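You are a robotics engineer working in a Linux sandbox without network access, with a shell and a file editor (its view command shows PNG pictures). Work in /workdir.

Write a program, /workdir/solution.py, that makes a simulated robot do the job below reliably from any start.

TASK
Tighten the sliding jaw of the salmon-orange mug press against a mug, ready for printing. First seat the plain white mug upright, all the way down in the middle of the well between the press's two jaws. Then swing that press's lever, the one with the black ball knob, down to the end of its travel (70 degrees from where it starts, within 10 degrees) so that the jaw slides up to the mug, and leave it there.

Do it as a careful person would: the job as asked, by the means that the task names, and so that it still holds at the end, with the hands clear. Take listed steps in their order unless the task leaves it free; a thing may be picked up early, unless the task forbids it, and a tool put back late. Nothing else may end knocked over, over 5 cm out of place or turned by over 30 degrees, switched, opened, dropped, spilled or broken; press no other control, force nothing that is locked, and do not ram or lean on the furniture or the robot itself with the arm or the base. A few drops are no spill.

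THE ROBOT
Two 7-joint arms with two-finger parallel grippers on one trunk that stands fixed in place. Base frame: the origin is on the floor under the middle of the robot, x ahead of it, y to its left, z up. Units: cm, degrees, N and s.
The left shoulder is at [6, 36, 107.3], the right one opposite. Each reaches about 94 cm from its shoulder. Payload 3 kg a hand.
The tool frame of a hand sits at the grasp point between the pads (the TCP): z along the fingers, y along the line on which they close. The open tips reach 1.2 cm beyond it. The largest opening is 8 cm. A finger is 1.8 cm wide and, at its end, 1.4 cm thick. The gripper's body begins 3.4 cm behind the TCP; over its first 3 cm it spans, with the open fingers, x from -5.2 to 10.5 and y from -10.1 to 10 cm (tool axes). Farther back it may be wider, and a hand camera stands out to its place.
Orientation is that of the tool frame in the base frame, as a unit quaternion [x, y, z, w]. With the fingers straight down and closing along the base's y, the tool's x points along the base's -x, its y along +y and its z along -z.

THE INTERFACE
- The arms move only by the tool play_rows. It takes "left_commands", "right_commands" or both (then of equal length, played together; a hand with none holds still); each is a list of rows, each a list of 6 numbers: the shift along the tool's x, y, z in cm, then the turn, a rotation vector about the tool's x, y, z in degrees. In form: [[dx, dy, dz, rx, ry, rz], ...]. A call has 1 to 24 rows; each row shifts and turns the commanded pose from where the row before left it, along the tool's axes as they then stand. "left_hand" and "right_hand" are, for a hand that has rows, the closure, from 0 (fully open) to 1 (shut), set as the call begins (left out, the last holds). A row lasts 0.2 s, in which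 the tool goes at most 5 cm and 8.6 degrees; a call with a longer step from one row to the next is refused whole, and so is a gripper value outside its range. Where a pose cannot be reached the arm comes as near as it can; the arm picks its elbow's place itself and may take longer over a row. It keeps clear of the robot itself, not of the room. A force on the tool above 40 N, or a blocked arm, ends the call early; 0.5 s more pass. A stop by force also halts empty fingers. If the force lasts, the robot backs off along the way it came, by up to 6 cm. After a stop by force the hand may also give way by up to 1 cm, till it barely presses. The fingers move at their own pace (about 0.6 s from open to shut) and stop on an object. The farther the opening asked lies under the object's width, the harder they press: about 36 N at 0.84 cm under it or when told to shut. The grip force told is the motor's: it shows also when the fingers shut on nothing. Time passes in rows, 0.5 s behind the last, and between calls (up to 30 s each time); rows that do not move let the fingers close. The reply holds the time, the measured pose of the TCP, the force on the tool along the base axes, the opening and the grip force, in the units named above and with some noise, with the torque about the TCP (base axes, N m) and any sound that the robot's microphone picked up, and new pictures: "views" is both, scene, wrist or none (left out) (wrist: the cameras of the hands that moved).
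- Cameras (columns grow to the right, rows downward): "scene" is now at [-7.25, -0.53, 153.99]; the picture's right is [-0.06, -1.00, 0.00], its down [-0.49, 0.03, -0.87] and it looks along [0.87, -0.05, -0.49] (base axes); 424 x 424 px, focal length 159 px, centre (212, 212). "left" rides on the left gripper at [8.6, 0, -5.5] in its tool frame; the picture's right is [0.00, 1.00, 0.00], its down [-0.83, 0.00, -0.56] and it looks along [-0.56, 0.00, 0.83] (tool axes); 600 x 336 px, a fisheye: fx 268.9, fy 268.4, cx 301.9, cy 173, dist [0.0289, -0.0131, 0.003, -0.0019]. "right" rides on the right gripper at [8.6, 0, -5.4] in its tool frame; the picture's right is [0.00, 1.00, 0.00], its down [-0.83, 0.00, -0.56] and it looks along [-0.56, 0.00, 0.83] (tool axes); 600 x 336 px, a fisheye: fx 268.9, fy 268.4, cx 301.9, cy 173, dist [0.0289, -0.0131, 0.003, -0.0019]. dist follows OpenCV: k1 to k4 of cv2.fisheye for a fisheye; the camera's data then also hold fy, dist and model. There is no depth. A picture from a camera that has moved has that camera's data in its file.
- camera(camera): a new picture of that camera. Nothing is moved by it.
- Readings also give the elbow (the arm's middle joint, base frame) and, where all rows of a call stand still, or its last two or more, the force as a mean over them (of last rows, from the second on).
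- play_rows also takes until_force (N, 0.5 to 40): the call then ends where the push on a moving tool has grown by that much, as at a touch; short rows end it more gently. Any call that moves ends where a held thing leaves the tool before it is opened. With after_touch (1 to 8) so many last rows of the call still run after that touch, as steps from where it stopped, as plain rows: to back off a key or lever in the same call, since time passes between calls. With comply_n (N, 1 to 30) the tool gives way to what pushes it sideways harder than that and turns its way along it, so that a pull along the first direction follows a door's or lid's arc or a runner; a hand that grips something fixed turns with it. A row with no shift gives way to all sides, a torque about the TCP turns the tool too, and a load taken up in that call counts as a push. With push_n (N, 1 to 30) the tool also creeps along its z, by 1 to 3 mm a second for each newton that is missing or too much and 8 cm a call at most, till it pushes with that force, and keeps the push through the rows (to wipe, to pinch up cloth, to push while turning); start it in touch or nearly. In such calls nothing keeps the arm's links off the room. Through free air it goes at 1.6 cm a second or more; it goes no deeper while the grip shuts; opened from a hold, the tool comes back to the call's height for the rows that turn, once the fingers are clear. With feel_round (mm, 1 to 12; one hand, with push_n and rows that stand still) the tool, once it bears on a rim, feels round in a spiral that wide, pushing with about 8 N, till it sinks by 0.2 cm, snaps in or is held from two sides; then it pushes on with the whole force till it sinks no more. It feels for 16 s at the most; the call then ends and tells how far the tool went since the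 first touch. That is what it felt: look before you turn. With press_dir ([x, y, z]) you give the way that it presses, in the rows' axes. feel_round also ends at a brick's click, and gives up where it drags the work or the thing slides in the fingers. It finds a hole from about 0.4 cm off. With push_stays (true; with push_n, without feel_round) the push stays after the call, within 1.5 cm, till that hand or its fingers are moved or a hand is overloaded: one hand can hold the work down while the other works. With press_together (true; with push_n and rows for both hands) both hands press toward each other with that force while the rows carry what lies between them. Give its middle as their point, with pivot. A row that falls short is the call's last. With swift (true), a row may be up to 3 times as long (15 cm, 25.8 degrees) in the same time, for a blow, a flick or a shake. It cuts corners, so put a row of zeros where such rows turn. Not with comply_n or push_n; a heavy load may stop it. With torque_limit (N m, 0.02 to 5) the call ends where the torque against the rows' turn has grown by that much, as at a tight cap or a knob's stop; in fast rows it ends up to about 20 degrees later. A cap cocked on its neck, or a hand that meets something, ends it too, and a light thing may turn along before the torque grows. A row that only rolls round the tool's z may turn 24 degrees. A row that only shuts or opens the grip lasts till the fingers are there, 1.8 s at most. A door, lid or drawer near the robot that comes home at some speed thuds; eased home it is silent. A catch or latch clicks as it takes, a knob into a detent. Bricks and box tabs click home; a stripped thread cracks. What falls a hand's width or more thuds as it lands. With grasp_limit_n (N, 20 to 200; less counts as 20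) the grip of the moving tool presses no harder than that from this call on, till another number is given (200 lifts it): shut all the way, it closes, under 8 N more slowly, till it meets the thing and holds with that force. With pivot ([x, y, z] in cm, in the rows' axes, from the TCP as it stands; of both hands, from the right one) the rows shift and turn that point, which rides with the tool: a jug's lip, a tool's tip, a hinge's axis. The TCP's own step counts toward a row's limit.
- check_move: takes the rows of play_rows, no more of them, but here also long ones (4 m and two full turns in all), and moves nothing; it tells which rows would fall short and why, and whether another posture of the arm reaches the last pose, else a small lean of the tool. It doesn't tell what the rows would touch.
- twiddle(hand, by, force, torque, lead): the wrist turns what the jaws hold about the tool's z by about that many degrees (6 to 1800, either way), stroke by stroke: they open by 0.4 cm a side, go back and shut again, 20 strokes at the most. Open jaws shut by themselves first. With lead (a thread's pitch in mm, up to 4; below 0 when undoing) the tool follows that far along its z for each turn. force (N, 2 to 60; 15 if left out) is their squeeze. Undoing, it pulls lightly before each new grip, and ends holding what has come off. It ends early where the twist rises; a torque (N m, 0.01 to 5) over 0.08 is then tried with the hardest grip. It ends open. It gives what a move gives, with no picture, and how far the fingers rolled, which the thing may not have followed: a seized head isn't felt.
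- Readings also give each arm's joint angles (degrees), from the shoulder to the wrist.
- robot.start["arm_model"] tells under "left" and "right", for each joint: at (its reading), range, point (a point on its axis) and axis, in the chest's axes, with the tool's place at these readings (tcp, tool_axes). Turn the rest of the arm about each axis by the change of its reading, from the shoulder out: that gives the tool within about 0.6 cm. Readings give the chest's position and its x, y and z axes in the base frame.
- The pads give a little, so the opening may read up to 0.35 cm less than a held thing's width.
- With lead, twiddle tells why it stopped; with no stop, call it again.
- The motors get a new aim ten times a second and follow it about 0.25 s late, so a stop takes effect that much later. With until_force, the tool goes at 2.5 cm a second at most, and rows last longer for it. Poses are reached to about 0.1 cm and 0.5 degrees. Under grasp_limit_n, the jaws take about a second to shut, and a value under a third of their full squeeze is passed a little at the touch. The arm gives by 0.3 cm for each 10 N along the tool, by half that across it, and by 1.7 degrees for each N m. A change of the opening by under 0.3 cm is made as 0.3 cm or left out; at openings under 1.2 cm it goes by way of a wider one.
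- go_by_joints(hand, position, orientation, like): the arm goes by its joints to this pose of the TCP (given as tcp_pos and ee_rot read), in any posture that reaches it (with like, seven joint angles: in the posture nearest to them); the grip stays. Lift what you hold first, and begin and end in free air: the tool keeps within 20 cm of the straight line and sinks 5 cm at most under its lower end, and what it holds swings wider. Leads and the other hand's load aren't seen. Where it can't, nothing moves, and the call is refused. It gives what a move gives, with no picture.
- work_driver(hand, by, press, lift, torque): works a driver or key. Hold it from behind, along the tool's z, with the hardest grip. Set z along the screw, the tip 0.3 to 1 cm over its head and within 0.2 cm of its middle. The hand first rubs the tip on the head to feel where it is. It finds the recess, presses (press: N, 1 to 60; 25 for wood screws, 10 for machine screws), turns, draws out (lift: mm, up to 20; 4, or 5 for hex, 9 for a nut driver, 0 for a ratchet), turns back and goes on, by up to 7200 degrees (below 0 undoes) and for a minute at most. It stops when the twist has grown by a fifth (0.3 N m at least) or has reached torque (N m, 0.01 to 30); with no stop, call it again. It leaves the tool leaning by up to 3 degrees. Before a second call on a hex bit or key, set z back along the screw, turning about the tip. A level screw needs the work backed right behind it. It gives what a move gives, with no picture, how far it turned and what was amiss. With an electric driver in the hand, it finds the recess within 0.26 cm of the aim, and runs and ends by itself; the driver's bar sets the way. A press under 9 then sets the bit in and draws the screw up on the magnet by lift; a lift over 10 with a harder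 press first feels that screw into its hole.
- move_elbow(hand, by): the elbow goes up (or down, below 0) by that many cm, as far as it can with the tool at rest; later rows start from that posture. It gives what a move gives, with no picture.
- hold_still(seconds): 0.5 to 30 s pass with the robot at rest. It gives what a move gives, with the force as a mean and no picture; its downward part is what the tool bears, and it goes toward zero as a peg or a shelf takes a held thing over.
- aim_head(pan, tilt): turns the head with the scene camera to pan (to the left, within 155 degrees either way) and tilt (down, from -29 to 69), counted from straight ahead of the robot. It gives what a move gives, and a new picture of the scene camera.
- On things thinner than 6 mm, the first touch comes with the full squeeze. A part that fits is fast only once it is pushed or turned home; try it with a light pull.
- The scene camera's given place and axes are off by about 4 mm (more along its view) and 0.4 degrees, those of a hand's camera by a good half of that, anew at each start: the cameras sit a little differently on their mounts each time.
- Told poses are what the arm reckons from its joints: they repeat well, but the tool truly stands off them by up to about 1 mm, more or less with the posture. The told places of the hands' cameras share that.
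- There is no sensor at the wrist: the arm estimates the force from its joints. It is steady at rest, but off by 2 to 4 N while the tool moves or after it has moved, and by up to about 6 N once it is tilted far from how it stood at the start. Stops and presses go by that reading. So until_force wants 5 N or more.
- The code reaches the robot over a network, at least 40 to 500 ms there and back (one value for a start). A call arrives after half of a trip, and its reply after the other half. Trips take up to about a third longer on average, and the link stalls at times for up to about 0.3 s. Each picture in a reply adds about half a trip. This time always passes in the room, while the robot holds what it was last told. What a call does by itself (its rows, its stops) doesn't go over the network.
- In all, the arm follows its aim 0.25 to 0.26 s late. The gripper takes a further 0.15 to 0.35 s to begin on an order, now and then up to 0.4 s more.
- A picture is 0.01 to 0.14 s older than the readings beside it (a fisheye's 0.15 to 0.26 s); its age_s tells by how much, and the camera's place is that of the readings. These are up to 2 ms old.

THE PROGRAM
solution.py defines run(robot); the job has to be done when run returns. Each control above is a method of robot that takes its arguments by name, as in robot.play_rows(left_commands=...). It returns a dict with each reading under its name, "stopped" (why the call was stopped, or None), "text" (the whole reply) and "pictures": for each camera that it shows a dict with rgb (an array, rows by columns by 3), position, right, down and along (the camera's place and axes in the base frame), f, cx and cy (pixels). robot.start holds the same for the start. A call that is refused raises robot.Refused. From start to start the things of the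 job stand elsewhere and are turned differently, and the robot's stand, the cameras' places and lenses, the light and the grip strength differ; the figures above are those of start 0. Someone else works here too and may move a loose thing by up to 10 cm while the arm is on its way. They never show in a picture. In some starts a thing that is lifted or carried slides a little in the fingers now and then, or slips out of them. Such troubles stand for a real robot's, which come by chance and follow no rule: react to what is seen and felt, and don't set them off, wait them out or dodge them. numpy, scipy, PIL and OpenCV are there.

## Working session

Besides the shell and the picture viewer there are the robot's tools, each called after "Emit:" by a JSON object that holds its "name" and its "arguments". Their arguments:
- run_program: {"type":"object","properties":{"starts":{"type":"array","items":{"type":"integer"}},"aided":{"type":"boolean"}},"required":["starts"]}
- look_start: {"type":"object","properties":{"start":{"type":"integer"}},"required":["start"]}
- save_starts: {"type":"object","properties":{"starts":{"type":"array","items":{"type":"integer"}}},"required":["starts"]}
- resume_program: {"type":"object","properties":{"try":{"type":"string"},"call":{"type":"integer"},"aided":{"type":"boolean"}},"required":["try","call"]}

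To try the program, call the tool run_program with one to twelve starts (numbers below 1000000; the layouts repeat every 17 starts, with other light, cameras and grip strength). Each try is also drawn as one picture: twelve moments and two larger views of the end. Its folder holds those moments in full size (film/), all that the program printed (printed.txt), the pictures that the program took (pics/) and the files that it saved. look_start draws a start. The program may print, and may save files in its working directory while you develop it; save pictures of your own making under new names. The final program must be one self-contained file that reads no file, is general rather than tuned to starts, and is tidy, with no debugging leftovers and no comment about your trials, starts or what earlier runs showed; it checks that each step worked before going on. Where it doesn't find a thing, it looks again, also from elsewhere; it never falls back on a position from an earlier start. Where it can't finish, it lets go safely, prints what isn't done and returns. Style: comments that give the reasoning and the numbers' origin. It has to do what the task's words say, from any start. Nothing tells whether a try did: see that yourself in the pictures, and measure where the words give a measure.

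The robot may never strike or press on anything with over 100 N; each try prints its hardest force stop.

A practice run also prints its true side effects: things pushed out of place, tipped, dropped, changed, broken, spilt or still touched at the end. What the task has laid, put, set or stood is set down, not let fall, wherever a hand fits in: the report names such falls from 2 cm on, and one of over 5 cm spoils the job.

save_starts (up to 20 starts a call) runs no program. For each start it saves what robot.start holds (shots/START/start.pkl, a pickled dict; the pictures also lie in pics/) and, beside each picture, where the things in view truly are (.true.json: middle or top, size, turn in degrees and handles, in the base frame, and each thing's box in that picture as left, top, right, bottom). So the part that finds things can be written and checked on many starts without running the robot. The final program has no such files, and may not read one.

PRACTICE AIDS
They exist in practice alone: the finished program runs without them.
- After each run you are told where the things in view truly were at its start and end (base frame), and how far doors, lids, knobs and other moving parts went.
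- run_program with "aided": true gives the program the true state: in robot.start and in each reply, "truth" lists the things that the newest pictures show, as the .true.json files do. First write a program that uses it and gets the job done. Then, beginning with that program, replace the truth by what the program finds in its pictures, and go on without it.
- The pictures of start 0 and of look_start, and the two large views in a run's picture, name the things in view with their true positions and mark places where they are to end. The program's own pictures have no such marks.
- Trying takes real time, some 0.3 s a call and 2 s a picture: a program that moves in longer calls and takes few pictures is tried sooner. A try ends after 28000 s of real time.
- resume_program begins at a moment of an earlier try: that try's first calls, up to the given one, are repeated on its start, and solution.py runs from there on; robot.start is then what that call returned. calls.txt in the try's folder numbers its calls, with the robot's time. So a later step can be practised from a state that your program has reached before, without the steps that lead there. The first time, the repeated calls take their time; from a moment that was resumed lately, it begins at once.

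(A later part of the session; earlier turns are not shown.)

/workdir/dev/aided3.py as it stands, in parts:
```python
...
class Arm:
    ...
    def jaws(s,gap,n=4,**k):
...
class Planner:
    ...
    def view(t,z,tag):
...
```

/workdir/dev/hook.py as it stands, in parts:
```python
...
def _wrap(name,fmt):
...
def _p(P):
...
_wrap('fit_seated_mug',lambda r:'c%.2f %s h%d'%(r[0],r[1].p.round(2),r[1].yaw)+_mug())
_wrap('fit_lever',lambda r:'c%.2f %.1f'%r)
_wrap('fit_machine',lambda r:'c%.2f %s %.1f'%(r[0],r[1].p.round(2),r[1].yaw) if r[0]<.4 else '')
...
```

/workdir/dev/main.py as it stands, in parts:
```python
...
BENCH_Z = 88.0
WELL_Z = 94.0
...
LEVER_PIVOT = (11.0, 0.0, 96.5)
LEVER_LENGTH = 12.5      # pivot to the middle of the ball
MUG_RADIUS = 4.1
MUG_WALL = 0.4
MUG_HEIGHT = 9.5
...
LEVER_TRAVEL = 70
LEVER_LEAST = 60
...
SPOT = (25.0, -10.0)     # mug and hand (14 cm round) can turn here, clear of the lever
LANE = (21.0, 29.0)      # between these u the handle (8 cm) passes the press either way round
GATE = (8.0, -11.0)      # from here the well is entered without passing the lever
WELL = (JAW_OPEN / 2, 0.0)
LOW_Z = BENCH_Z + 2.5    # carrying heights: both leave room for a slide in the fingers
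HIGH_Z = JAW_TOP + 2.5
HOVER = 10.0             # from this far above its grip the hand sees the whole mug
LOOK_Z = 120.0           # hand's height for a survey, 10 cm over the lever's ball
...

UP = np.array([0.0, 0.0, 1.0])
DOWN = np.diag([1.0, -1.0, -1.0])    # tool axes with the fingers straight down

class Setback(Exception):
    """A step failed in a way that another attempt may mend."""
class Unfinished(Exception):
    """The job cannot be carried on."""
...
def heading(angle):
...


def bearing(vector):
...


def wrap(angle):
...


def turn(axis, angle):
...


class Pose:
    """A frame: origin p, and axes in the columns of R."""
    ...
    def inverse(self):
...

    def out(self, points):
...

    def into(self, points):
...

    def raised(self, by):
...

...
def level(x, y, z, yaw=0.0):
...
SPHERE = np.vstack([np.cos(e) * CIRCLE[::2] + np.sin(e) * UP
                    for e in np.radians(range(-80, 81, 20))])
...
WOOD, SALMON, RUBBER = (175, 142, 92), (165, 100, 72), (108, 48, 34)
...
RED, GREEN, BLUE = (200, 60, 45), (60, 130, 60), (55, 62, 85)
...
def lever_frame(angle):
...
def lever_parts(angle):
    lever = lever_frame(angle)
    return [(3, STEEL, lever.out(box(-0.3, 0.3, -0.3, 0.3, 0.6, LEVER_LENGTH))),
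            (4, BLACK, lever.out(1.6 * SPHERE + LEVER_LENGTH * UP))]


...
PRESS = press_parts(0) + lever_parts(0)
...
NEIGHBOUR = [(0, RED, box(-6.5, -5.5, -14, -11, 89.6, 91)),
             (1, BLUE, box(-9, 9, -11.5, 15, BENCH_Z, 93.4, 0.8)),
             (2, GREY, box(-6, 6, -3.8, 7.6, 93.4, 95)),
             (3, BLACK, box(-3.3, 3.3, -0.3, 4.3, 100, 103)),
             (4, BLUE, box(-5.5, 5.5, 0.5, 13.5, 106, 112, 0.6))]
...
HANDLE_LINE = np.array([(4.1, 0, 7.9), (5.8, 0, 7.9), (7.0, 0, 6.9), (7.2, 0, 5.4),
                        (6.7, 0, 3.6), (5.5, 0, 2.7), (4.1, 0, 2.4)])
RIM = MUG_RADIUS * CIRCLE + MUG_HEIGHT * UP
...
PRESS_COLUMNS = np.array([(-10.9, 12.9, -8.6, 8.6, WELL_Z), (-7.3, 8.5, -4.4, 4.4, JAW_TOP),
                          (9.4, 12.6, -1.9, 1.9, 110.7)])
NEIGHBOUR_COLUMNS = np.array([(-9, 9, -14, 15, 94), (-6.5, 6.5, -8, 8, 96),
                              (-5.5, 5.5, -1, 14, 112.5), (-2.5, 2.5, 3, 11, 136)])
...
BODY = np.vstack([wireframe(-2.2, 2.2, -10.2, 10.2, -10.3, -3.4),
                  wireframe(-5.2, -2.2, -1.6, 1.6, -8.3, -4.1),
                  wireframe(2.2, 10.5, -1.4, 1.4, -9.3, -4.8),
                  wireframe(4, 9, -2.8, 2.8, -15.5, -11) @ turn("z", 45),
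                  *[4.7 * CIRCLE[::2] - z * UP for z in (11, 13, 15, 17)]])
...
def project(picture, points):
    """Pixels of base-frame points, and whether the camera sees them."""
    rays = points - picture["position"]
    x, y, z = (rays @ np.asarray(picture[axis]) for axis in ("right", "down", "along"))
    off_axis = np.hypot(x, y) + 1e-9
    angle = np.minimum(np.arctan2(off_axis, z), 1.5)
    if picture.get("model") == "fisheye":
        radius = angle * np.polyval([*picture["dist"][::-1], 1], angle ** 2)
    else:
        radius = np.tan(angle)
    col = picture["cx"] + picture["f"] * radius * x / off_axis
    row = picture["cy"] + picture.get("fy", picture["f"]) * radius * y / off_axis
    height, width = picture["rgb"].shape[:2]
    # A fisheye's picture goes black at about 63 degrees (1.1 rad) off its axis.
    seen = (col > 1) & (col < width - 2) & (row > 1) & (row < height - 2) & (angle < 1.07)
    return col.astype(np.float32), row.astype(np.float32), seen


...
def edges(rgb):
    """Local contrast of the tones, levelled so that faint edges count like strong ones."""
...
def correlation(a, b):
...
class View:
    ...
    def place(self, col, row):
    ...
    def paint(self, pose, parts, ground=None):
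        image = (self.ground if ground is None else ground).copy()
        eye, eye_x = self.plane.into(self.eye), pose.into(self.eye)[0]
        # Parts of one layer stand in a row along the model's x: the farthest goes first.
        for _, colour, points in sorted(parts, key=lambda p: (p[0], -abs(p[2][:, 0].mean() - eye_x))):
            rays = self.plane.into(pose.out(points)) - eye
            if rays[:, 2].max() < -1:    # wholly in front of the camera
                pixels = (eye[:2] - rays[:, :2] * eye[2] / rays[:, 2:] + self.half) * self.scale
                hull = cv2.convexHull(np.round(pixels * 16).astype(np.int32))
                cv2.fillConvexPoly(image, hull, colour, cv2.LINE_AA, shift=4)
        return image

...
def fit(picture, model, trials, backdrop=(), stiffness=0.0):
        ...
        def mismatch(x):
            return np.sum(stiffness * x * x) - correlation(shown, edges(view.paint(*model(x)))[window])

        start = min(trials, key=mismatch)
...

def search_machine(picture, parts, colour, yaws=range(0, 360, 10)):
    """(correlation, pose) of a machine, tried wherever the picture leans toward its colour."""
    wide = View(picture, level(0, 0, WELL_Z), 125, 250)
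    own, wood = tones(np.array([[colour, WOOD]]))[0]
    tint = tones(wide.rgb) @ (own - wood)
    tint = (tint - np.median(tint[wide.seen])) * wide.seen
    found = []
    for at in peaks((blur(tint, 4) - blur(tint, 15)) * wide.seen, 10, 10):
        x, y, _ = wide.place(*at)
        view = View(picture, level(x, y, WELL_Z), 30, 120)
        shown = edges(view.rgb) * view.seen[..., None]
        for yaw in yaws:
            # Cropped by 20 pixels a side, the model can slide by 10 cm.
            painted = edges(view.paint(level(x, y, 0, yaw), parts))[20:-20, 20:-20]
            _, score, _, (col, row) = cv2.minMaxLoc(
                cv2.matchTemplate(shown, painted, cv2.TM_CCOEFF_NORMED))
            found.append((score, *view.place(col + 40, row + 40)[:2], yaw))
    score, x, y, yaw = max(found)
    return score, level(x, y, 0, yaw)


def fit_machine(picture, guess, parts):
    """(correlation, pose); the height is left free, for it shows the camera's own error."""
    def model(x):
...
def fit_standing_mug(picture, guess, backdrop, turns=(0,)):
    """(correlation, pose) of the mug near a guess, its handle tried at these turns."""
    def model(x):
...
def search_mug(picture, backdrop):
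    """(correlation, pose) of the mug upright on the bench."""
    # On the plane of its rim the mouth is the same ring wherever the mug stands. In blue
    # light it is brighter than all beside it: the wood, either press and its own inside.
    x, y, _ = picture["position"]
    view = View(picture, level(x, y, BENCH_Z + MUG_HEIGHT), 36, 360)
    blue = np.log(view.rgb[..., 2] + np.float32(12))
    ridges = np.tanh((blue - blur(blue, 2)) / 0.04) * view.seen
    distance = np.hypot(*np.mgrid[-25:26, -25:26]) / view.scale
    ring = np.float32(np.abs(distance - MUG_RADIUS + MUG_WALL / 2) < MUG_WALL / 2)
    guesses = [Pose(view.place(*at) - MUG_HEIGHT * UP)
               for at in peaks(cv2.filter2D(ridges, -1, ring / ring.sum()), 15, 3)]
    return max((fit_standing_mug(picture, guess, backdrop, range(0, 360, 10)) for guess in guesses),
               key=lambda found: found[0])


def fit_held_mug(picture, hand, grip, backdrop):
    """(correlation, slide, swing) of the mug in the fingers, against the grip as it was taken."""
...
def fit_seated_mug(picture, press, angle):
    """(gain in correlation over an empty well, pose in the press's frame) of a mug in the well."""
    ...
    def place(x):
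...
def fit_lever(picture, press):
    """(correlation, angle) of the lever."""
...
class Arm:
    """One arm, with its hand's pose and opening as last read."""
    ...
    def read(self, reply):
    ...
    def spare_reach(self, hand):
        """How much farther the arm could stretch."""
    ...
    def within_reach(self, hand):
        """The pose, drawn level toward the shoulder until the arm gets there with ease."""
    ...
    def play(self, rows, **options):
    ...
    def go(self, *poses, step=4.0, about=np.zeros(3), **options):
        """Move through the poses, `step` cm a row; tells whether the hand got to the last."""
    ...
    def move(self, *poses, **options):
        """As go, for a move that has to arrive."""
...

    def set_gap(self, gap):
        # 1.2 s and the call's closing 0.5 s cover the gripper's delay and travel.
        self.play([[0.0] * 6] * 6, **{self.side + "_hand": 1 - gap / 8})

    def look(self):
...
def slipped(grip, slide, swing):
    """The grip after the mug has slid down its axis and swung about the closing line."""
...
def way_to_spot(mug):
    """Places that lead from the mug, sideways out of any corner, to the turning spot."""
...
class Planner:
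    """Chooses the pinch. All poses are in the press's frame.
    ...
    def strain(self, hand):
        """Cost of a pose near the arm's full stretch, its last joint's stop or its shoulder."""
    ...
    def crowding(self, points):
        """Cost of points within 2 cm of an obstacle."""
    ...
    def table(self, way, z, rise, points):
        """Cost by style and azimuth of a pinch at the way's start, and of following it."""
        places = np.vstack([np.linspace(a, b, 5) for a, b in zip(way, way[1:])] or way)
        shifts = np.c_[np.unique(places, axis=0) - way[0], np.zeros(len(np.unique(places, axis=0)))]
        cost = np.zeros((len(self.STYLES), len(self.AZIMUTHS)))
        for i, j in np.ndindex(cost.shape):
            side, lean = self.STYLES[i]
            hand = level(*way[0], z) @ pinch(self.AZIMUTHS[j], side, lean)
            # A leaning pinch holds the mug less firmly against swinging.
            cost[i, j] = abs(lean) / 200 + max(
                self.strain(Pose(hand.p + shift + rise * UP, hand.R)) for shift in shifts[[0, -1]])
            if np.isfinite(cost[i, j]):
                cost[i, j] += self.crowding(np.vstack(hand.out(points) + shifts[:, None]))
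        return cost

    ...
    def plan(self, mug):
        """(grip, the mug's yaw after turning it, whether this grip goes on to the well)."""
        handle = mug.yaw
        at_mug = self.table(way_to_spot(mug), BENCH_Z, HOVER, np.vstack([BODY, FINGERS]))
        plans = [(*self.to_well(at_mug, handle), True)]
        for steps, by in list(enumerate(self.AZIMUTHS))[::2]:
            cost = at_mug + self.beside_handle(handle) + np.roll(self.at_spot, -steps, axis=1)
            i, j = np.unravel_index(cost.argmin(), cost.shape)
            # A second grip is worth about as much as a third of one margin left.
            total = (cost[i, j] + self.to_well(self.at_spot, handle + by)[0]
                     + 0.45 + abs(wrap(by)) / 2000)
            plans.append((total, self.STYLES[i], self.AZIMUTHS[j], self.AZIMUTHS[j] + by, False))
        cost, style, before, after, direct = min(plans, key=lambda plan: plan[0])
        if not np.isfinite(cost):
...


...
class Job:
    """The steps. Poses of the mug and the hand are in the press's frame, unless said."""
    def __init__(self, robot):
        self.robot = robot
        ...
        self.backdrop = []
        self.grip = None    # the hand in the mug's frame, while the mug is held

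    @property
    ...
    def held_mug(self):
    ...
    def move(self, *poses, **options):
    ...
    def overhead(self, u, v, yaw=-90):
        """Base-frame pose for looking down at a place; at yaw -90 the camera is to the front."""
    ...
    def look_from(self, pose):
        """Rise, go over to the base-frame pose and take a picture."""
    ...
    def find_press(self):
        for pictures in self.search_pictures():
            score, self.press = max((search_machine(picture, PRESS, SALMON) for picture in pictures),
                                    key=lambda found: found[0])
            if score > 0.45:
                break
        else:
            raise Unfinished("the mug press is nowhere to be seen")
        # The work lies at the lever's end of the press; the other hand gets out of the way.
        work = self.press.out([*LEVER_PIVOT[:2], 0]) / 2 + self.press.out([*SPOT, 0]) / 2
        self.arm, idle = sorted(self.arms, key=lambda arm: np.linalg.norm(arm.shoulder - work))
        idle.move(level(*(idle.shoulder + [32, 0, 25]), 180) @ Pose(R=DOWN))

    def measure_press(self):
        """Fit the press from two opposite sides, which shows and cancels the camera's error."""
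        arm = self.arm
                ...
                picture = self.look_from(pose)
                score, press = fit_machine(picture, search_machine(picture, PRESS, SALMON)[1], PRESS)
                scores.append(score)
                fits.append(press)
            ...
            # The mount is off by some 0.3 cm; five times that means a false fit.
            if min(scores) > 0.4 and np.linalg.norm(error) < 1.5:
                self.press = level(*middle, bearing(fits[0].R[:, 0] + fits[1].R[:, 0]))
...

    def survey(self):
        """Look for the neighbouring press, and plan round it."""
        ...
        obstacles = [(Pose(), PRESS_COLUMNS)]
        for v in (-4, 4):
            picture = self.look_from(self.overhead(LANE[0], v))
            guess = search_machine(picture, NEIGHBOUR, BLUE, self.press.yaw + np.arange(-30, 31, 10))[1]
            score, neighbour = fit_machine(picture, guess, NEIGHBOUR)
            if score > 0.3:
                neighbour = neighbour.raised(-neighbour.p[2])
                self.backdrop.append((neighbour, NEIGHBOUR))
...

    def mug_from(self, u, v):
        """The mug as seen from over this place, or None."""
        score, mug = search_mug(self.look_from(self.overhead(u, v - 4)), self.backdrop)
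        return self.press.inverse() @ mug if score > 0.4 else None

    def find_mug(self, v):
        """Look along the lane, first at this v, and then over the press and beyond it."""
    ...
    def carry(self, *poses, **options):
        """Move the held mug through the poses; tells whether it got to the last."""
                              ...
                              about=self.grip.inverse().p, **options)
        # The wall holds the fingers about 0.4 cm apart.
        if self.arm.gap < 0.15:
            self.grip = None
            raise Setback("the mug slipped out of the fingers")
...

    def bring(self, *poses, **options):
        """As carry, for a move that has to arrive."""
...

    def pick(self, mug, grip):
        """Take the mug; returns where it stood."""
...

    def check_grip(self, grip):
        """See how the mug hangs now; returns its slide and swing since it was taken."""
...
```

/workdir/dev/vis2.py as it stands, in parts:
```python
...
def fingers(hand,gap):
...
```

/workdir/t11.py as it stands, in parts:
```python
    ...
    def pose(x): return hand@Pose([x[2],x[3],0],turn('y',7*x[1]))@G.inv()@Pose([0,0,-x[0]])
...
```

```bash
cd /workdir && cp dev/main.py dev/main_v1.py && python - <<'EOF'
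import re
s=open('dev/main.py').read()
def rep(a,b):
    global s
    assert s.count(a)==1,(s.count(a),a)
    s=s.replace(a,b)

rep('''UP = np.array([0.0, 0.0, 1.0])
''','''# A painted model correlates with its thing by about 0.6, and with clutter by under 0.3.
FOUND = 0.42             # between the two: enough to pick a thing out of a whole picture
CONFIRMED = 0.28         # enough for a thing that is partly hidden, or expected at that place

UP = np.array([0.0, 0.0, 1.0])
''')
rep('''    # A fisheye's picture goes black at about 63 degrees (1.1 rad) off its axis.
''','''    # A fisheye's picture goes black a little beyond 1.07 rad off its axis.
''')
rep('''        for _, colour, points in sorted(parts, key=lambda p: (p[0], -abs(p[2][:, 0].mean() - eye_x))):
''','''        parts = sorted(parts, key=lambda part: (part[0], -abs(part[2][:, 0].mean() - eye_x)))
        for _, colour, points in parts:
''')
rep('''            return np.sum(stiffness * x * x) - correlation(shown, edges(view.paint(*model(x)))[window])
''','''            painted = edges(view.paint(*model(x)))[window]
            return np.sum(stiffness * x * x) - correlation(shown, painted)
''')
rep('''def search_machine(picture, parts, colour, yaws=range(0, 360, 10)):
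    """(correlation, pose) of a machine, tried wherever the picture leans toward its colour."""
''','''def best_of(results):
    """The (correlation, pose) with the highest correlation."""
    return max(results, key=lambda result: result[0])


def search_machine(picture, parts, colour, yaws=range(0, 360, 10)):
    """(correlation, pose) of a machine, tried wherever the picture leans toward its colour."""
    # One pixel a cm, out to a little more than the arms' reach.
''')
rep('''    return max((fit_standing_mug(picture, guess, backdrop, range(0, 360, 10)) for guess in guesses),
               key=lambda found: found[0])
''','''    return best_of(fit_standing_mug(picture, guess, backdrop, range(0, 360, 10))
                   for guess in guesses)
''')
rep('''        places = np.vstack([np.linspace(a, b, 5) for a, b in zip(way, way[1:])] or way)
        shifts = np.c_[np.unique(places, axis=0) - way[0], np.zeros(len(np.unique(places, axis=0)))]
''','''        places = np.vstack([way[0], *[np.linspace(a, b, 5)[1:] for a, b in zip(way, way[1:])]])
        shifts = np.c_[places - way[0], np.zeros(len(places))]
''')
rep('''            cost[i, j] = abs(lean) / 200 + max(
                self.strain(Pose(hand.p + shift + rise * UP, hand.R)) for shift in shifts[[0, -1]])
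''','''            cost[i, j] = abs(lean) / 200 + max(self.strain(Pose(shift) @ hand.raised(rise))
                                               for shift in shifts[[0, -1]])
''')
rep('''            # A second grip is worth about as much as a third of one margin left.
''','''            # Taking the mug twice is charged like a margin that has shrunk to a third.
''')
rep('''        self.grip = None    # the hand in the mug's frame, while the mug is held
''','''        # The hand in the mug's frame: as the mug was taken, and as it hangs now (None if free).
        self.taken = self.grip = None
''')
rep('''            score, self.press = max((search_machine(picture, PRESS, SALMON) for picture in pictures),
                                    key=lambda found: found[0])
            if score > 0.45:
''','''            score, self.press = best_of(search_machine(picture, PRESS, SALMON)
                                        for picture in pictures)
            if score > FOUND:
''')
rep('''        # The work lies at the lever's end of the press; the other hand gets out of the way.
        work = self.press.out([*LEVER_PIVOT[:2], 0]) / 2 + self.press.out([*SPOT, 0]) / 2
''','''        # The arm nearer the lever and the spot does the work; the other folds out of the way.
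        work = self.press.out([LEVER_PIVOT, (*SPOT, BENCH_Z)]).mean(axis=0)
''')
rep('''                score, press = fit_machine(picture, search_machine(picture, PRESS, SALMON)[1], PRESS)
''','''                _, guess = search_machine(picture, PRESS, SALMON)
                score, press = fit_machine(picture, guess, PRESS)
''')
rep("if min(scores) > 0.4 and","if min(scores) > FOUND and")
rep('''        for v in (-4, 4):
            picture = self.look_from(self.overhead(LANE[0], v))
            guess = search_machine(picture, NEIGHBOUR, BLUE, self.press.yaw + np.arange(-30, 31, 10))[1]
            score, neighbour = fit_machine(picture, guess, NEIGHBOUR)
            if score > 0.3:
''','''        yaws = self.press.yaw + np.arange(-30, 31, 10)    # both face the bench's front
        for v in (-4, 4):
            picture = self.look_from(self.overhead(LANE[0], v))
            _, guess = search_machine(picture, NEIGHBOUR, BLUE, yaws)
            score, neighbour = fit_machine(picture, guess, NEIGHBOUR)
            if score > CONFIRMED:
''')
rep('''        score, mug = search_mug(self.look_from(self.overhead(u, v - 4)), self.backdrop)
        return self.press.inverse() @ mug if score > 0.4 else None
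''','''        # From a little to the front, the fingers do not hide the place.
        score, mug = search_mug(self.look_from(self.overhead(u, v - 4)), self.backdrop)
        return self.press.inverse() @ mug if score > FOUND else None
''')
a=s.index('    def pick(self, mug, grip):')
s=s[:a]+'''    def check_grip(self):
        """See how the mug hangs now; returns its slide and swing since it was taken."""
        score, slide, swing = fit_held_mug(self.arm.look(), self.arm.pose, self.taken,
                                           self.backdrop)
        if score < CONFIRMED:
            raise Setback("the mug cannot be made out in the fingers")
        self.grip = slipped(self.taken, slide, swing)
        return slide, swing

    def pick(self, mug, grip):
        """Take the mug; returns where it stood."""
        arm = self.arm
        way = [level(u, v, BENCH_Z + HOVER, mug.yaw) @ grip for u, v in way_to_spot(mug)[::-1]]
        # The hand turns over the spot, where it has room, and comes along the planned way.
        above_spot = Pose([*way[0].p[:2], self.hand.p[2]], self.hand.R)
        arm.move(arm.within_reach(self.press @ above_spot))
        # An opening of 3 cm leaves over 1 cm on either side of the wall.
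        self.move(Pose(self.hand.p, way[0].R), *way, **arm.opening(3))
        score, seen = fit_standing_mug(arm.look(), self.press @ mug, self.backdrop)
        seen = self.press.into(seen.p)
        if score < CONFIRMED or np.linalg.norm(seen - mug.p) > 1:
            raise Setback("the mug is no longer where it was")
        mug = Pose(seen, mug.R)
        self.move((mug @ grip).raised(5), mug @ grip, step=1.5, until_force=TOUCH)
        arm.set_gap(0)
        if not EMPTY_GAP < arm.gap < 1:
            raise Setback("the fingers did not close on the mug's wall")
        self.taken = self.grip = grip
        self.check_grip()
        return mug

    def lower(self, u, v, floor):
        """Lower the mug until it is felt to stand; tells whether that is on the floor."""
        yaw = self.held_mug.yaw
        if self.held_mug.p[2] > floor + 3:
            self.carry(level(*self.held_mug.p[:2], floor + 2.5, yaw), step=1, until_force=TOUCH)
        # The hand's give and the error of the seen slide stay well within 1.2 cm.
        for _ in range(2):    # a first stop may be the force reading's drift
            self.carry(level(u, v, self.held_mug.p[2], yaw), level(u, v, floor - 1.2, yaw),
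                       step=0.25, until_force=LIGHT_TOUCH)
            if self.held_mug.p[2] > floor + 1.2:
                self.check_grip()    # it may stand already, having slid on the way
            if self.held_mug.p[2] < floor + 1.2:
                return True
        return False

    def release(self):
        """Open the fingers and draw them out, straight up until their tips are over the rim."""
        arm = self.arm
        # At 2 cm the outer finger still fits in the gap between the jaws.
        arm.set_gap(min(arm.gap + 1.5, 8))
        self.grip = None
        arm.move(arm.pose.raised(4), arm.within_reach(arm.pose.raised(8)), step=2)

    def insert(self, yaw):
        """From the turning spot to the floor of the well."""
        self.bring(level(*SPOT, HIGH_Z, yaw), level(*GATE, HIGH_Z, yaw), step=2)
        for _ in range(2):
            self.bring(level(*WELL, HIGH_Z, yaw), step=2, until_force=TOUCH)
            self.check_grip()
            hand = level(*WELL, WELL_Z, yaw) @ self.grip
            if not np.isfinite(self.planner.crowding(hand.out(BODY))):
                raise Setback("the mug hangs too far askew for the well")
            # It is set upright over the jaws, and goes down between them.
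            self.bring(level(*WELL, HIGH_Z - 1, yaw), step=1, until_force=TOUCH)
            # It ends halfway between the middle of the open jaws and that of the well.
            if self.lower(WELL[0] / 2, 0, WELL_Z):
                return
        raise Setback("the mug does not go down between the jaws")

    def put_down(self):
        """Stand the held mug on the bench: where it is if that is low, else on the spot."""
        mug = self.held_mug
        if mug.p[2] > LOW_Z + 1:
            way = [GATE, SPOT] if mug.p[0] < GATE[0] else [SPOT]
            self.carry(level(*mug.p[:2], HIGH_Z + 1, mug.yaw), step=1)
            self.bring(*[level(*place, HIGH_Z + 1, mug.yaw) for place in way], step=2,
                       until_force=TOUCH)
        if not self.lower(*self.held_mug.p[:2], BENCH_Z):
            raise Setback("the mug does not come down on the bench")

    def empty_hand(self):
        """Leave the mug standing, if it is still held, and free the fingers."""
        for _ in range(2):
            try:
                if self.grip is not None:
                    self.put_down()
                break
            except Setback as why:
                print("Setback:", why)
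        else:
            # So that it does not fall, the mug is left on whatever lies below it.
            below = self.arm.pose.raised(BENCH_Z + MUG_HEIGHT / 2 - self.arm.pose.p[2])
            if self.grip is not None:
                self.arm.go(below, step=0.5, until_force=LIGHT_TOUCH)
        self.release()

    def is_seated(self, lever=0):
        """Whether the mug is seen in the well, from one of two places."""
        for u, v in ((0, -3), (-2, 0)):
            gain, mug = fit_seated_mug(self.look_from(self.overhead(u, v)), self.press, lever)
            # With its rim at this height between the jaws, the mug stands upright on the floor.
            if gain > 0 and np.hypot(*(mug.p[:2] - WELL)) < 1.5 and abs(mug.p[2] - WELL_Z) < 1:
                return True
        return False

    def seat_mug(self):
        v = 0
        for _ in range(8):
            mug = self.find_mug(v)
            grip, yaw, direct = self.planner.plan(mug)
            try:
                mug = self.pick(mug, grip)
                self.bring(Pose([*mug.p[:2], LOW_Z], mug.R), step=0.7)
                self.bring(*[level(*place, LOW_Z, mug.yaw) for place in way_to_spot(mug)],
                           level(*SPOT, LOW_Z, yaw), step=1.5)
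                slide, swing = self.check_grip()
                # A mug that has lost a fifth of its 3.3 cm in the fingers, or hangs askew,
                # is taken afresh before it is carried high.
                if direct and slide < 0.7 and abs(swing) < 5:
                    self.insert(yaw)
                    self.release()
                else:
                    self.empty_hand()
            except Setback as why:
                print("Setback:", why)
                self.empty_hand()
            # The mug is looked for first where the hand has left it.
            u, v, _ = self.hand.p
            if u < GATE[0] + MUG_RADIUS and self.is_seated():
                return
        raise Unfinished("the mug could not be brought into the well")

    # -- the lever

    def lever_angle(self):
        """The lever's angle, as seen from one of two places in front of it."""
        for u, v in ((LEVER_PIVOT[0], -12), (LEVER_PIVOT[0] + 5, -8)):
            score, angle = fit_lever(self.look_from(self.overhead(u, v)), self.press)
            if score > CONFIRMED:
                return angle
        raise Unfinished("the lever cannot be made out")

    def swing_lever(self, angle):
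        """Take the ball at this angle and swing it down until it goes no farther."""
        arm = self.arm

        def on_ball(at):
            return Pose(lever_frame(at).out(LEVER_LENGTH * UP), axes)

        # The fingers close along the lever's axis, so the ball can turn between them.
        # The hand leans toward the robot only as far as its reach demands.
        for lean in (0, 10, 20, 30):
            axes = turn("z", -90) @ DOWN @ turn("y", -lean)
            ready = on_ball(angle) @ Pose([0, 0, -5])
            if arm.spare_reach(self.press @ ready) > 1.5:
                break
        self.move(ready, **arm.opening(2 * BALL))
        self.move(on_ball(angle), step=1.5, until_force=TOUCH)
        arm.set_gap(0)
        if abs(arm.gap - BALL) > 0.6:
            raise Setback("the fingers did not close on the lever's ball")
        # It is at its end when one more push, aimed past the stop, gains nothing.
        # The steps shrink to 1 degree before the jaw comes up to the mug.
        for _ in range(5):
            before = angle
            arc = np.r_[np.arange(angle + 4, 52, 4), max(angle, 51) + 1:LEVER_TRAVEL + 6]
            arm.go(*[self.press @ on_ball(at) for at in arc], until_force=FIRM_PUSH)
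            _, v, z = self.hand.p - LEVER_PIVOT
            angle = min(bearing([z, -v]), LEVER_TRAVEL)
            if angle < before + 1:
                break

    def clamp(self):
        """Swing the lever down and let go of it; returns the angle at which it stays."""
        angle = 0
        for _ in range(3):
            try:
                self.swing_lever(angle)
            except Setback as why:
                print("Setback:", why)
            self.release()
            angle = self.lever_angle()
            # The picture tells the angle to about 1 degree.
            if angle > LEVER_LEAST - 1:
                return angle
        raise Unfinished(f"the lever stops at {angle:.0f} degrees")


def run(robot):
    job = Job(robot)
    failures = (Setback, Unfinished, robot.Refused)
    undone = "the mug is not seated and the lever is not swung"
    try:
        job.find_press()
        job.measure_press()
        job.survey()
        job.seat_mug()
        undone = "the mug is seated, but the jaw is not tight"
        angle = job.clamp()
        undone = "the lever is down, but the mug is not seen seated in the well"
        if not job.is_seated(angle):
            raise Unfinished("two pictures do not show it there")
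        print(f"Done: the mug is seated and clamped, the lever down by {angle:.0f} degrees.")
    except failures as why:
        print(f"Not done: {undone} ({why}).")
        try:
            if job.planner is not None:    # before that, the hands have held nothing
                job.empty_hand()
        except failures as why:
            print(f"The hand could not be drawn clear ({why}).")
'''
rep('''        # The wall holds the fingers about 0.4 cm apart.
        if self.arm.gap < 0.15:
''','''        if self.arm.gap < EMPTY_GAP:
''')
rep('''    def set_gap(self, gap):
        # 1.2 s and the call's closing 0.5 s cover the gripper's delay and travel.
        self.play([[0.0] * 6] * 6, **{self.side + "_hand": 1 - gap / 8})
''','''    def opening(self, gap):
        """The option of a move that sets the fingers this far apart."""
        return {self.side + "_hand": max(0.0, 1 - gap / 8)}

    def set_gap(self, gap):
        # 1.2 s and the call's closing 0.5 s cover the gripper's delay and travel.
        self.play([[0.0] * 6] * 6, **self.opening(gap))
''')
rep('''        # At 2 cm the outer finger still fits in the gap between the jaws.
        arm.set_gap(min(arm.gap + 1.5, 8))
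''','''        # Opened by no more than this, the outer finger stays clear of the press's jaws.
        arm.set_gap(arm.gap + 1.5)
''')
rep('''LEVER_LENGTH = 12.5      # pivot to the middle of the ball
''','''LEVER_LENGTH = 12.5      # pivot to the middle of the ball
BALL = 3.2               # the ball's diameter
''')
rep("lever.out(1.6 * SPHERE + LEVER_LENGTH * UP)","lever.out(BALL / 2 * SPHERE + LEVER_LENGTH * UP)")
rep('''# A painted model correlates''','''# The force reading drifts by up to 4 N in a move, so every limit lies above that.
LIGHT_TOUCH = 6          # for setting the mug down, in slow rows
TOUCH = 10               # for meeting something on the way
FIRM_PUSH = 15           # on the lever's ball
EMPTY_GAP = 0.15         # shut fingers read less than this only with no wall between them

# A painted model correlates''')
open('dev/main.py','w').write(s)
EOF
awk 'length>100{print FILENAME": "FNR": "length}' dev/main.py; python -m pyflakes dev/main.py 2>&1 | head; python -c "
import ast;ast.parse(open('/workdir/dev/main.py').read())"; cat t16.py | head -30; cat dev/data3.py | head -40
```

```text
python3.13: No module named pyflakes
from dev.data3 import *
import sys
def cands(pic):
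    x, y, _ = pic["position"]
    view = View(pic, level(x, y, BENCH_Z + MUG_HEIGHT), 36, 360)
    blue = np.log(view.rgb[..., 2] + np.float32(12))
    ridges = np.tanh((blue - blur(blue, 2)) / 0.04) * view.seen
    distance = np.hypot(*np.mgrid[-25:26, -25:26]) / view.scale
    ring = np.float32(np.abs(distance - MUG_RADIUS + MUG_WALL / 2) < MUG_WALL / 2)
    m=cv2.filter2D(ridges, -1, ring / ring.sum())
    return [(m[at[1],at[0]],view.place(*at)) for at in peaks(m,15,3)]
o=[]
for s in shots('runs/012_*','runs/010_*'):
    if s['tag'] in('over','left','v1','pre'):
        c=cands(s['pic']); o.append((c[0][0],c[1][0],np.hypot(*(c[0][1]-s['M'].p)[:2])))
o=np.array(o); print(len(o),o.min(0).round(2),o.max(0).round(2))
o=[]
for f in sorted(glob.glob('runs/01[34]_*/log.pkl')):
    for s in pickle.load(open(f,'rb')):
        if 'search_mug' in s['calls']: c=cands(s['pic']); o.append((c[0][0],c[1][0]))
o=np.array(o); print(len(o),o.min(0).round(2),o.max(0).round(2))
import pickle, glob, numpy as np
from dev.main import *
def shots(*pats):
    X=pickle.load(open('dev/cal.pkl','rb'))[0]
    for f in [f for pat in pats for f in sorted(glob.glob(pat+'/shots.pkl'))]:
        for s in pickle.load(open(f,'rb')):
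            s['run']=f.split('/')[1]; s['P']=level(*s['press'][0][:2],0,s['press'][1]); T={t['name']:t for t in s['truth']}; s['T']=T
            if 'blank mug' in T:
                m=T['blank mug']; c=np.array(m['centre'])-1.85*heading(m['yaw']); s['M']=level(c[0],c[1],m['foot_top_z'][0],m['yaw'])
            s['hand']=Pose(s['p'],s['R']); s['pic']['fingers']=finger_parts(s['hand'],s['gap']); s['told']=s['pic']['position'].copy()
            if s['run'] in X: s['pic']['position']=s['pic']['position']+s['R']@X[s['run']][:3]
            s['B']=[(s['P'],PRESS),(s['P']@level(46,2,0),NEIGHBOUR)]
            yield s
```

```bash
cd /workdir && python - <<'EOF'
s=open('dev/main.py').read()
def rep(a,b):
    global s
    assert s.count(a)==1,(s.count(a),a)
    s=s.replace(a,b)
a=s.index('        for _ in range(2):\n            try:\n                if self.grip is not None:'); b=s.index('    def is_seated(')
s=s[:a]+'''        try:
            if self.grip is not None:
                self.put_down()
        except Setback as why:
            print("Setback:", why)
            if self.grip is not None:
                # So that it does not fall, the mug is left on whatever lies below it.
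                drop = self.arm.pose.p[2] - BENCH_Z - MUG_HEIGHT / 2
                self.arm.go(self.arm.pose.raised(-drop), step=0.5, until_force=LIGHT_TOUCH)
        self.release()

'''+s[b:]
rep('''        arm.move(arm.pose.raised(4), arm.within_reach(arm.pose.raised(8)), step=2)
''','''        rise = np.clip(LOOK_Z - arm.pose.p[2], 0, 8)
        arm.move(arm.pose.raised(rise / 2), arm.within_reach(arm.pose.raised(rise)), step=2)
''')
rep('''            way = [GATE, SPOT] if mug.p[0] < GATE[0] else [SPOT]
            self.carry(level(*mug.p[:2], HIGH_Z + 1, mug.yaw), step=1)
            self.bring(*[level(*place, HIGH_Z + 1, mug.yaw) for place in way], step=2,
                       until_force=TOUCH)
''','''            way = [GATE, SPOT] if mug.p[0] < GATE[0] else [SPOT]
            height = HIGH_Z + 2    # clears the jaws even if the mug hangs by the finger tips
            self.carry(level(*mug.p[:2], height, mug.yaw), step=1)
            self.bring(*[level(*place, height, mug.yaw) for place in way], step=2,
                       until_force=TOUCH)
''')
open('dev/main.py','w').write(s)

h=open('dev/hook.py').read()
h=h.replace("_wrap('fit_lever'","""_fs=fit_standing_mug
def fit_standing_mug(picture,guess,backdrop,turns=(0,)):
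    r=_fs(picture,guess,backdrop,turns)
    if len(turns)==1: print('  hover c%.2f %s'%(r[0],_p(r[1])))
    return r
_wrap('fit_lever'""")
open('dev/hook.py','w').write(h)
EOF
cat > t17.py <<'EOF'
# feasibility of the planner for mugs moved by up to 10 cm
import pickle,glob,json,sys,time
from dev.main import *
rng=np.random.default_rng(1)
class R: pass
seen=set()
for k in range(17):
    st=pickle.load(open(f'shots/{k}/start.pkl','rb')); r=R(); r.start=st
    T={}
    for kk in (k,k+17):
      for f in glob.glob(f'shots/{kk}/**/*.true.json',recursive=True):
        d=json.load(open(f))
        for t in (d if isinstance(d,list) else d.get('things',d)): T.setdefault(t['name'],t)
    if k==0: print(T.get('mug press well'),T.get('blank mug'))
    print(k,[n for n in T if 'mug' in n])
EOF
python t17.py | cut -c1-600; ls shots/0 shots/0/pics
```

```text
{'name': 'mug press well', 'top': [78.0, -6.0, 94.0], 'size': [8.6, 8.6], 'yaw': -90.0} {'name': 'blank mug', 'centre': [80.0, -38.4, 92.7], 'size': [11.9, 8.2, 9.5], 'yaw': -20.0, 'tilt': 0, 'foot_top_z': [88.0, 97.5], 'handles': [[84.9, -40.2, 93.4]], 'box': [253, 217, 268, 236]}
0 ['blank mug', 'mug press well', 'mug press clamp lever', 'mug press power switch', 'mug press jaw']
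1 ['blank mug', 'mug press well', 'mug press clamp lever', 'mug press power switch', 'mug press jaw', 'mug press start button']
2 ['blank mug', 'mug press well', 'mug press clamp lever', 'mug press jaw', 'mug press start button', 'mug press power switch']
3 ['blank mug', 'mug press well', 'mug press clamp lever', 'mug press power switch', 'mug press jaw']
4 ['blank mug', 'mug press well', 'mug press clamp lever', 'mug press power switch', 'mug press jaw', 'mug press start button']
5 ['blank mug', 'mug press well', 'mug press clamp lever', 'mug press jaw', 'mug press start button']
6 ['blank mug', 'mug press well', 'mug press clamp lever', 'mug press jaw', 'mug press power switch']
7 ['blank mug', 'mug press well', 'mug press clamp lever', 'mug press jaw', 'mug press start button', 'mug press power switch']
8 ['blank mug', 'mug press well', 'mug press clamp lever', 'mug press jaw', 'mug press start button', 'mug press power switch']
9 ['blank mug', 'mug press well', 'mug press clamp lever', 'mug press jaw', 'mug press start button']
10 ['blank mug', 'mug press well', 'mug press clamp lever', 'mug press power switch', 'mug press jaw', 'mug press start button']
11 ['blank mug', 'mug press well', 'mug press clamp lever']
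12 ['blank mug', 'mug press well', 'mug press clamp lever']
13 ['blank mug', 'mug press well', 'mug press clamp lever']
14 ['blank mug', 'mug press well', 'mug press clamp lever', 'mug press jaw', 'mug press power switch', 'mug press start button']
15 ['blank mug', 'mug press well', 'mug press clamp lever', 'mug press power switch', 'mug press jaw']
16 ['blank mug', 'mug press well', 'mug press clamp lever', 'mug press jaw', 'mug press start button', 'mug press power switch']
shots/0:
pics
start.pkl

shots/0/pics:
000_left.json
000_left.png
000_left.true.json
000_right.json
000_right.png
000_right.true.json
000_scene.json
000_scene.png
000_scene.true.json
```

```bash
cd /workdir && cat > t17.py <<'EOF'
# feasibility of the planner for mugs moved by up to 10 cm
import pickle,glob,json,sys,time
from dev.main import *
rng=np.random.default_rng(1)
class R: pass
def gap(p,pose,cols):
    x,y,z=pose.into(p).T[:,:,None]; x0,x1,y0,y1,top=cols.T
    return np.hypot(x-np.clip(x,x0,x1),y-np.clip(y,y0,y1)).min()
bad=[];n=0
for k in range(17):
    st=pickle.load(open(f'shots/{k}/start.pkl','rb')); r=R(); r.start=st
    T={}
    for kk in (k,k+17):
      for f in glob.glob(f'shots/{kk}/**/*.true.json',recursive=True):
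        d=json.load(open(f))
        for t in (d if isinstance(d,list) else d.get('things',d)): T.setdefault(t['name'],t)
    w=T['mug press well']; P=level(*w['top'][:2],0,w['yaw']); m=T['blank mug']
    c=P.into(np.array(m['centre'])-1.85*heading(m['yaw'])); h=m['yaw']-P.yaw
    arms=[Arm(r,'left'),Arm(r,'right')]
    work=P.out([LEVER_PIVOT,(*SPOT,BENCH_Z)]).mean(0)
    arm=min(arms,key=lambda a:np.linalg.norm(a.shoulder-work))
    obs=[(Pose(),PRESS_COLUMNS),(level(46,2,0),NEIGHBOUR_COLUMNS)]
    t=time.time(); pl=Planner(arm,P,obs); res=[]
    for i in range(12):
        while True:
            d=rng.uniform(4,10)*heading(rng.uniform(0,360)); M=level(c[0]+d[0],c[1]+d[1],BENCH_Z,h+rng.uniform(-20,20))
            pts=M.out(np.vstack([RIM,HANDLE_LINE]))
            if min(gap(pts,*o) for o in obs)>0.7: break
        n+=1
        try: g,y,direct=pl.plan(M); res.append('D' if direct else 'r')
        except Unfinished: res.append('X'); bad.append((k,M.p[:2].round(1),round(M.yaw)))
    print(k,arm.side,P.p[:2],P.yaw,c[:2].round(1),round(wrap(h)),''.join(res),'%.0fs'%(time.time()-t))
print(len(bad),n,bad)
EOF
python t17.py | cut -c1-1600
```

```text
0 right [78. -6.] -89.99999999999999 [31.8  0.3] 70 DDDDDDDDDDDD 4s
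1 right [68. -1.] -89.99999999999999 [27.1  4. ] -43 rrDDDDrrrDrr 4s
2 right [ 50.9 -52.3] -135.0 [30.1 -1.3] -66 DDDDDDDDDDDD 5s
3 right [78. -1.] -89.99999999999999 [18.4  3. ] -62 rDrrrrrrrrrr 3s
4 right [73.  4.] -89.99999999999999 [24.1  3.7] 20 rrrDrrDrrrrD 4s
5 right [ 58.  -52.3] -135.0 [31.  0.] 151 DDDDDDDDDDrD 5s
6 right [68. -1.] -89.99999999999999 [27.6 -5. ] -35 DrrrrDrrrrrr 5s
7 right [ 47.4 -55.9] -135.0 [19.3 -4.2] 79 DDDrDrDDrDDD 5s
8 right [ 43.8 -52.3] -135.0 [32. -2.] -122 DDDDDDDDDDrD 5s
9 right [ 58.  -52.3] -135.0 [21.6 -3.3] 105 DDDDDDDDDDDD 5s
10 left [52.3 50.9] -45.00000000000001 [22.8 -1.8] 133 DDDDDDDDDDDD 5s
11 left [55.9 47.4] -45.00000000000001 [20.3 -3.8] 84 DDDDrDDrDDDD 5s
12 right [78. -6.] -89.99999999999999 [25.5 -4.4] -175 DDDrDDDrDDrD 5s
13 left [ 1. 73.] 0.0 [17.4 -2.1] -78 DrrDDDrDDDDD 5s
14 left [52.3 58. ] -45.00000000000001 [31.3  2.1] -177 rDrDDDrDrrrD 5s
15 right [73. -1.] -89.99999999999999 [26.7  3.7] -166 rrrrDDDDrDDr 4s
16 right [ 50.9 -52.3] -135.0 [17.3 -5.7] 58 DDDrDDDDDDDD 5s
0 204 []
```

```bash
cd /workdir && cat > dev/faults.py <<'EOF'

_F={'n':0,'lev':0}
_pick=Job.pick
def _fp(self,mug,grip):
    _F['n']+=1; n=_F['n']; print('ATTEMPT',n)
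    global fit_standing_mug
    real=fit_standing_mug
    out=(mug@grip).p-mug.p; out[2]=0; out/=np.linalg.norm(out)
    if n==1: mug=Pose(mug.p+[1,-4,0],mug.R)
    if n in (2,3):
        mug=Pose(mug.p+out*(2.0 if n==2 else -7.8),mug.R)
        fit_standing_mug=lambda pic,g,b,turns=(0,): (0.6,g)
    try: return _pick(self,mug,grip)
    finally: fit_standing_mug=real
Job.pick=_fp
_bring=Job.bring
def _fb(self,*poses,**o):
    if _F['n']==4 and len(poses)>2:
        self.arm.set_gap(2); self.arm.move(self.arm.pose.raised(1.5)); self.arm.set_gap(0)
    return _bring(self,*poses,**o)
Job.bring=_fb
_ins=Job.insert
def _fi(self,yaw):
    global WELL
    if _F.get('ins'): return _ins(self,yaw)
    _F['ins']=1; w=WELL; WELL=(-2.0,0.0)
    try: return _ins(self,yaw)
    finally: WELL=w
Job.insert=_fi
_sw=Job.swing_lever
def _fl(self,angle):
    global LEVER_TRAVEL,LEVER_LENGTH
    _F['lev']+=1; print('LEVER',_F['lev'],angle)
    if _F['lev']==1:
        LEVER_LENGTH=16.5
        try: return _sw(self,angle)
        finally: LEVER_LENGTH=12.5
    if _F['lev']==2:
        go=self.arm.go
        def g(*p,**o):
            if len(p)>12: go(*p[:8],**o); raise Setback('injected')
            return go(*p,**o)
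        self.arm.go=g
        try: return _sw(self,angle)
        finally: del self.arm.go
    return _sw(self,angle)
Job.swing_lever=_fl
EOF
cat dev/main.py dev/hook.py dev/faults.py > solution.py
```

```text
(no output)
```

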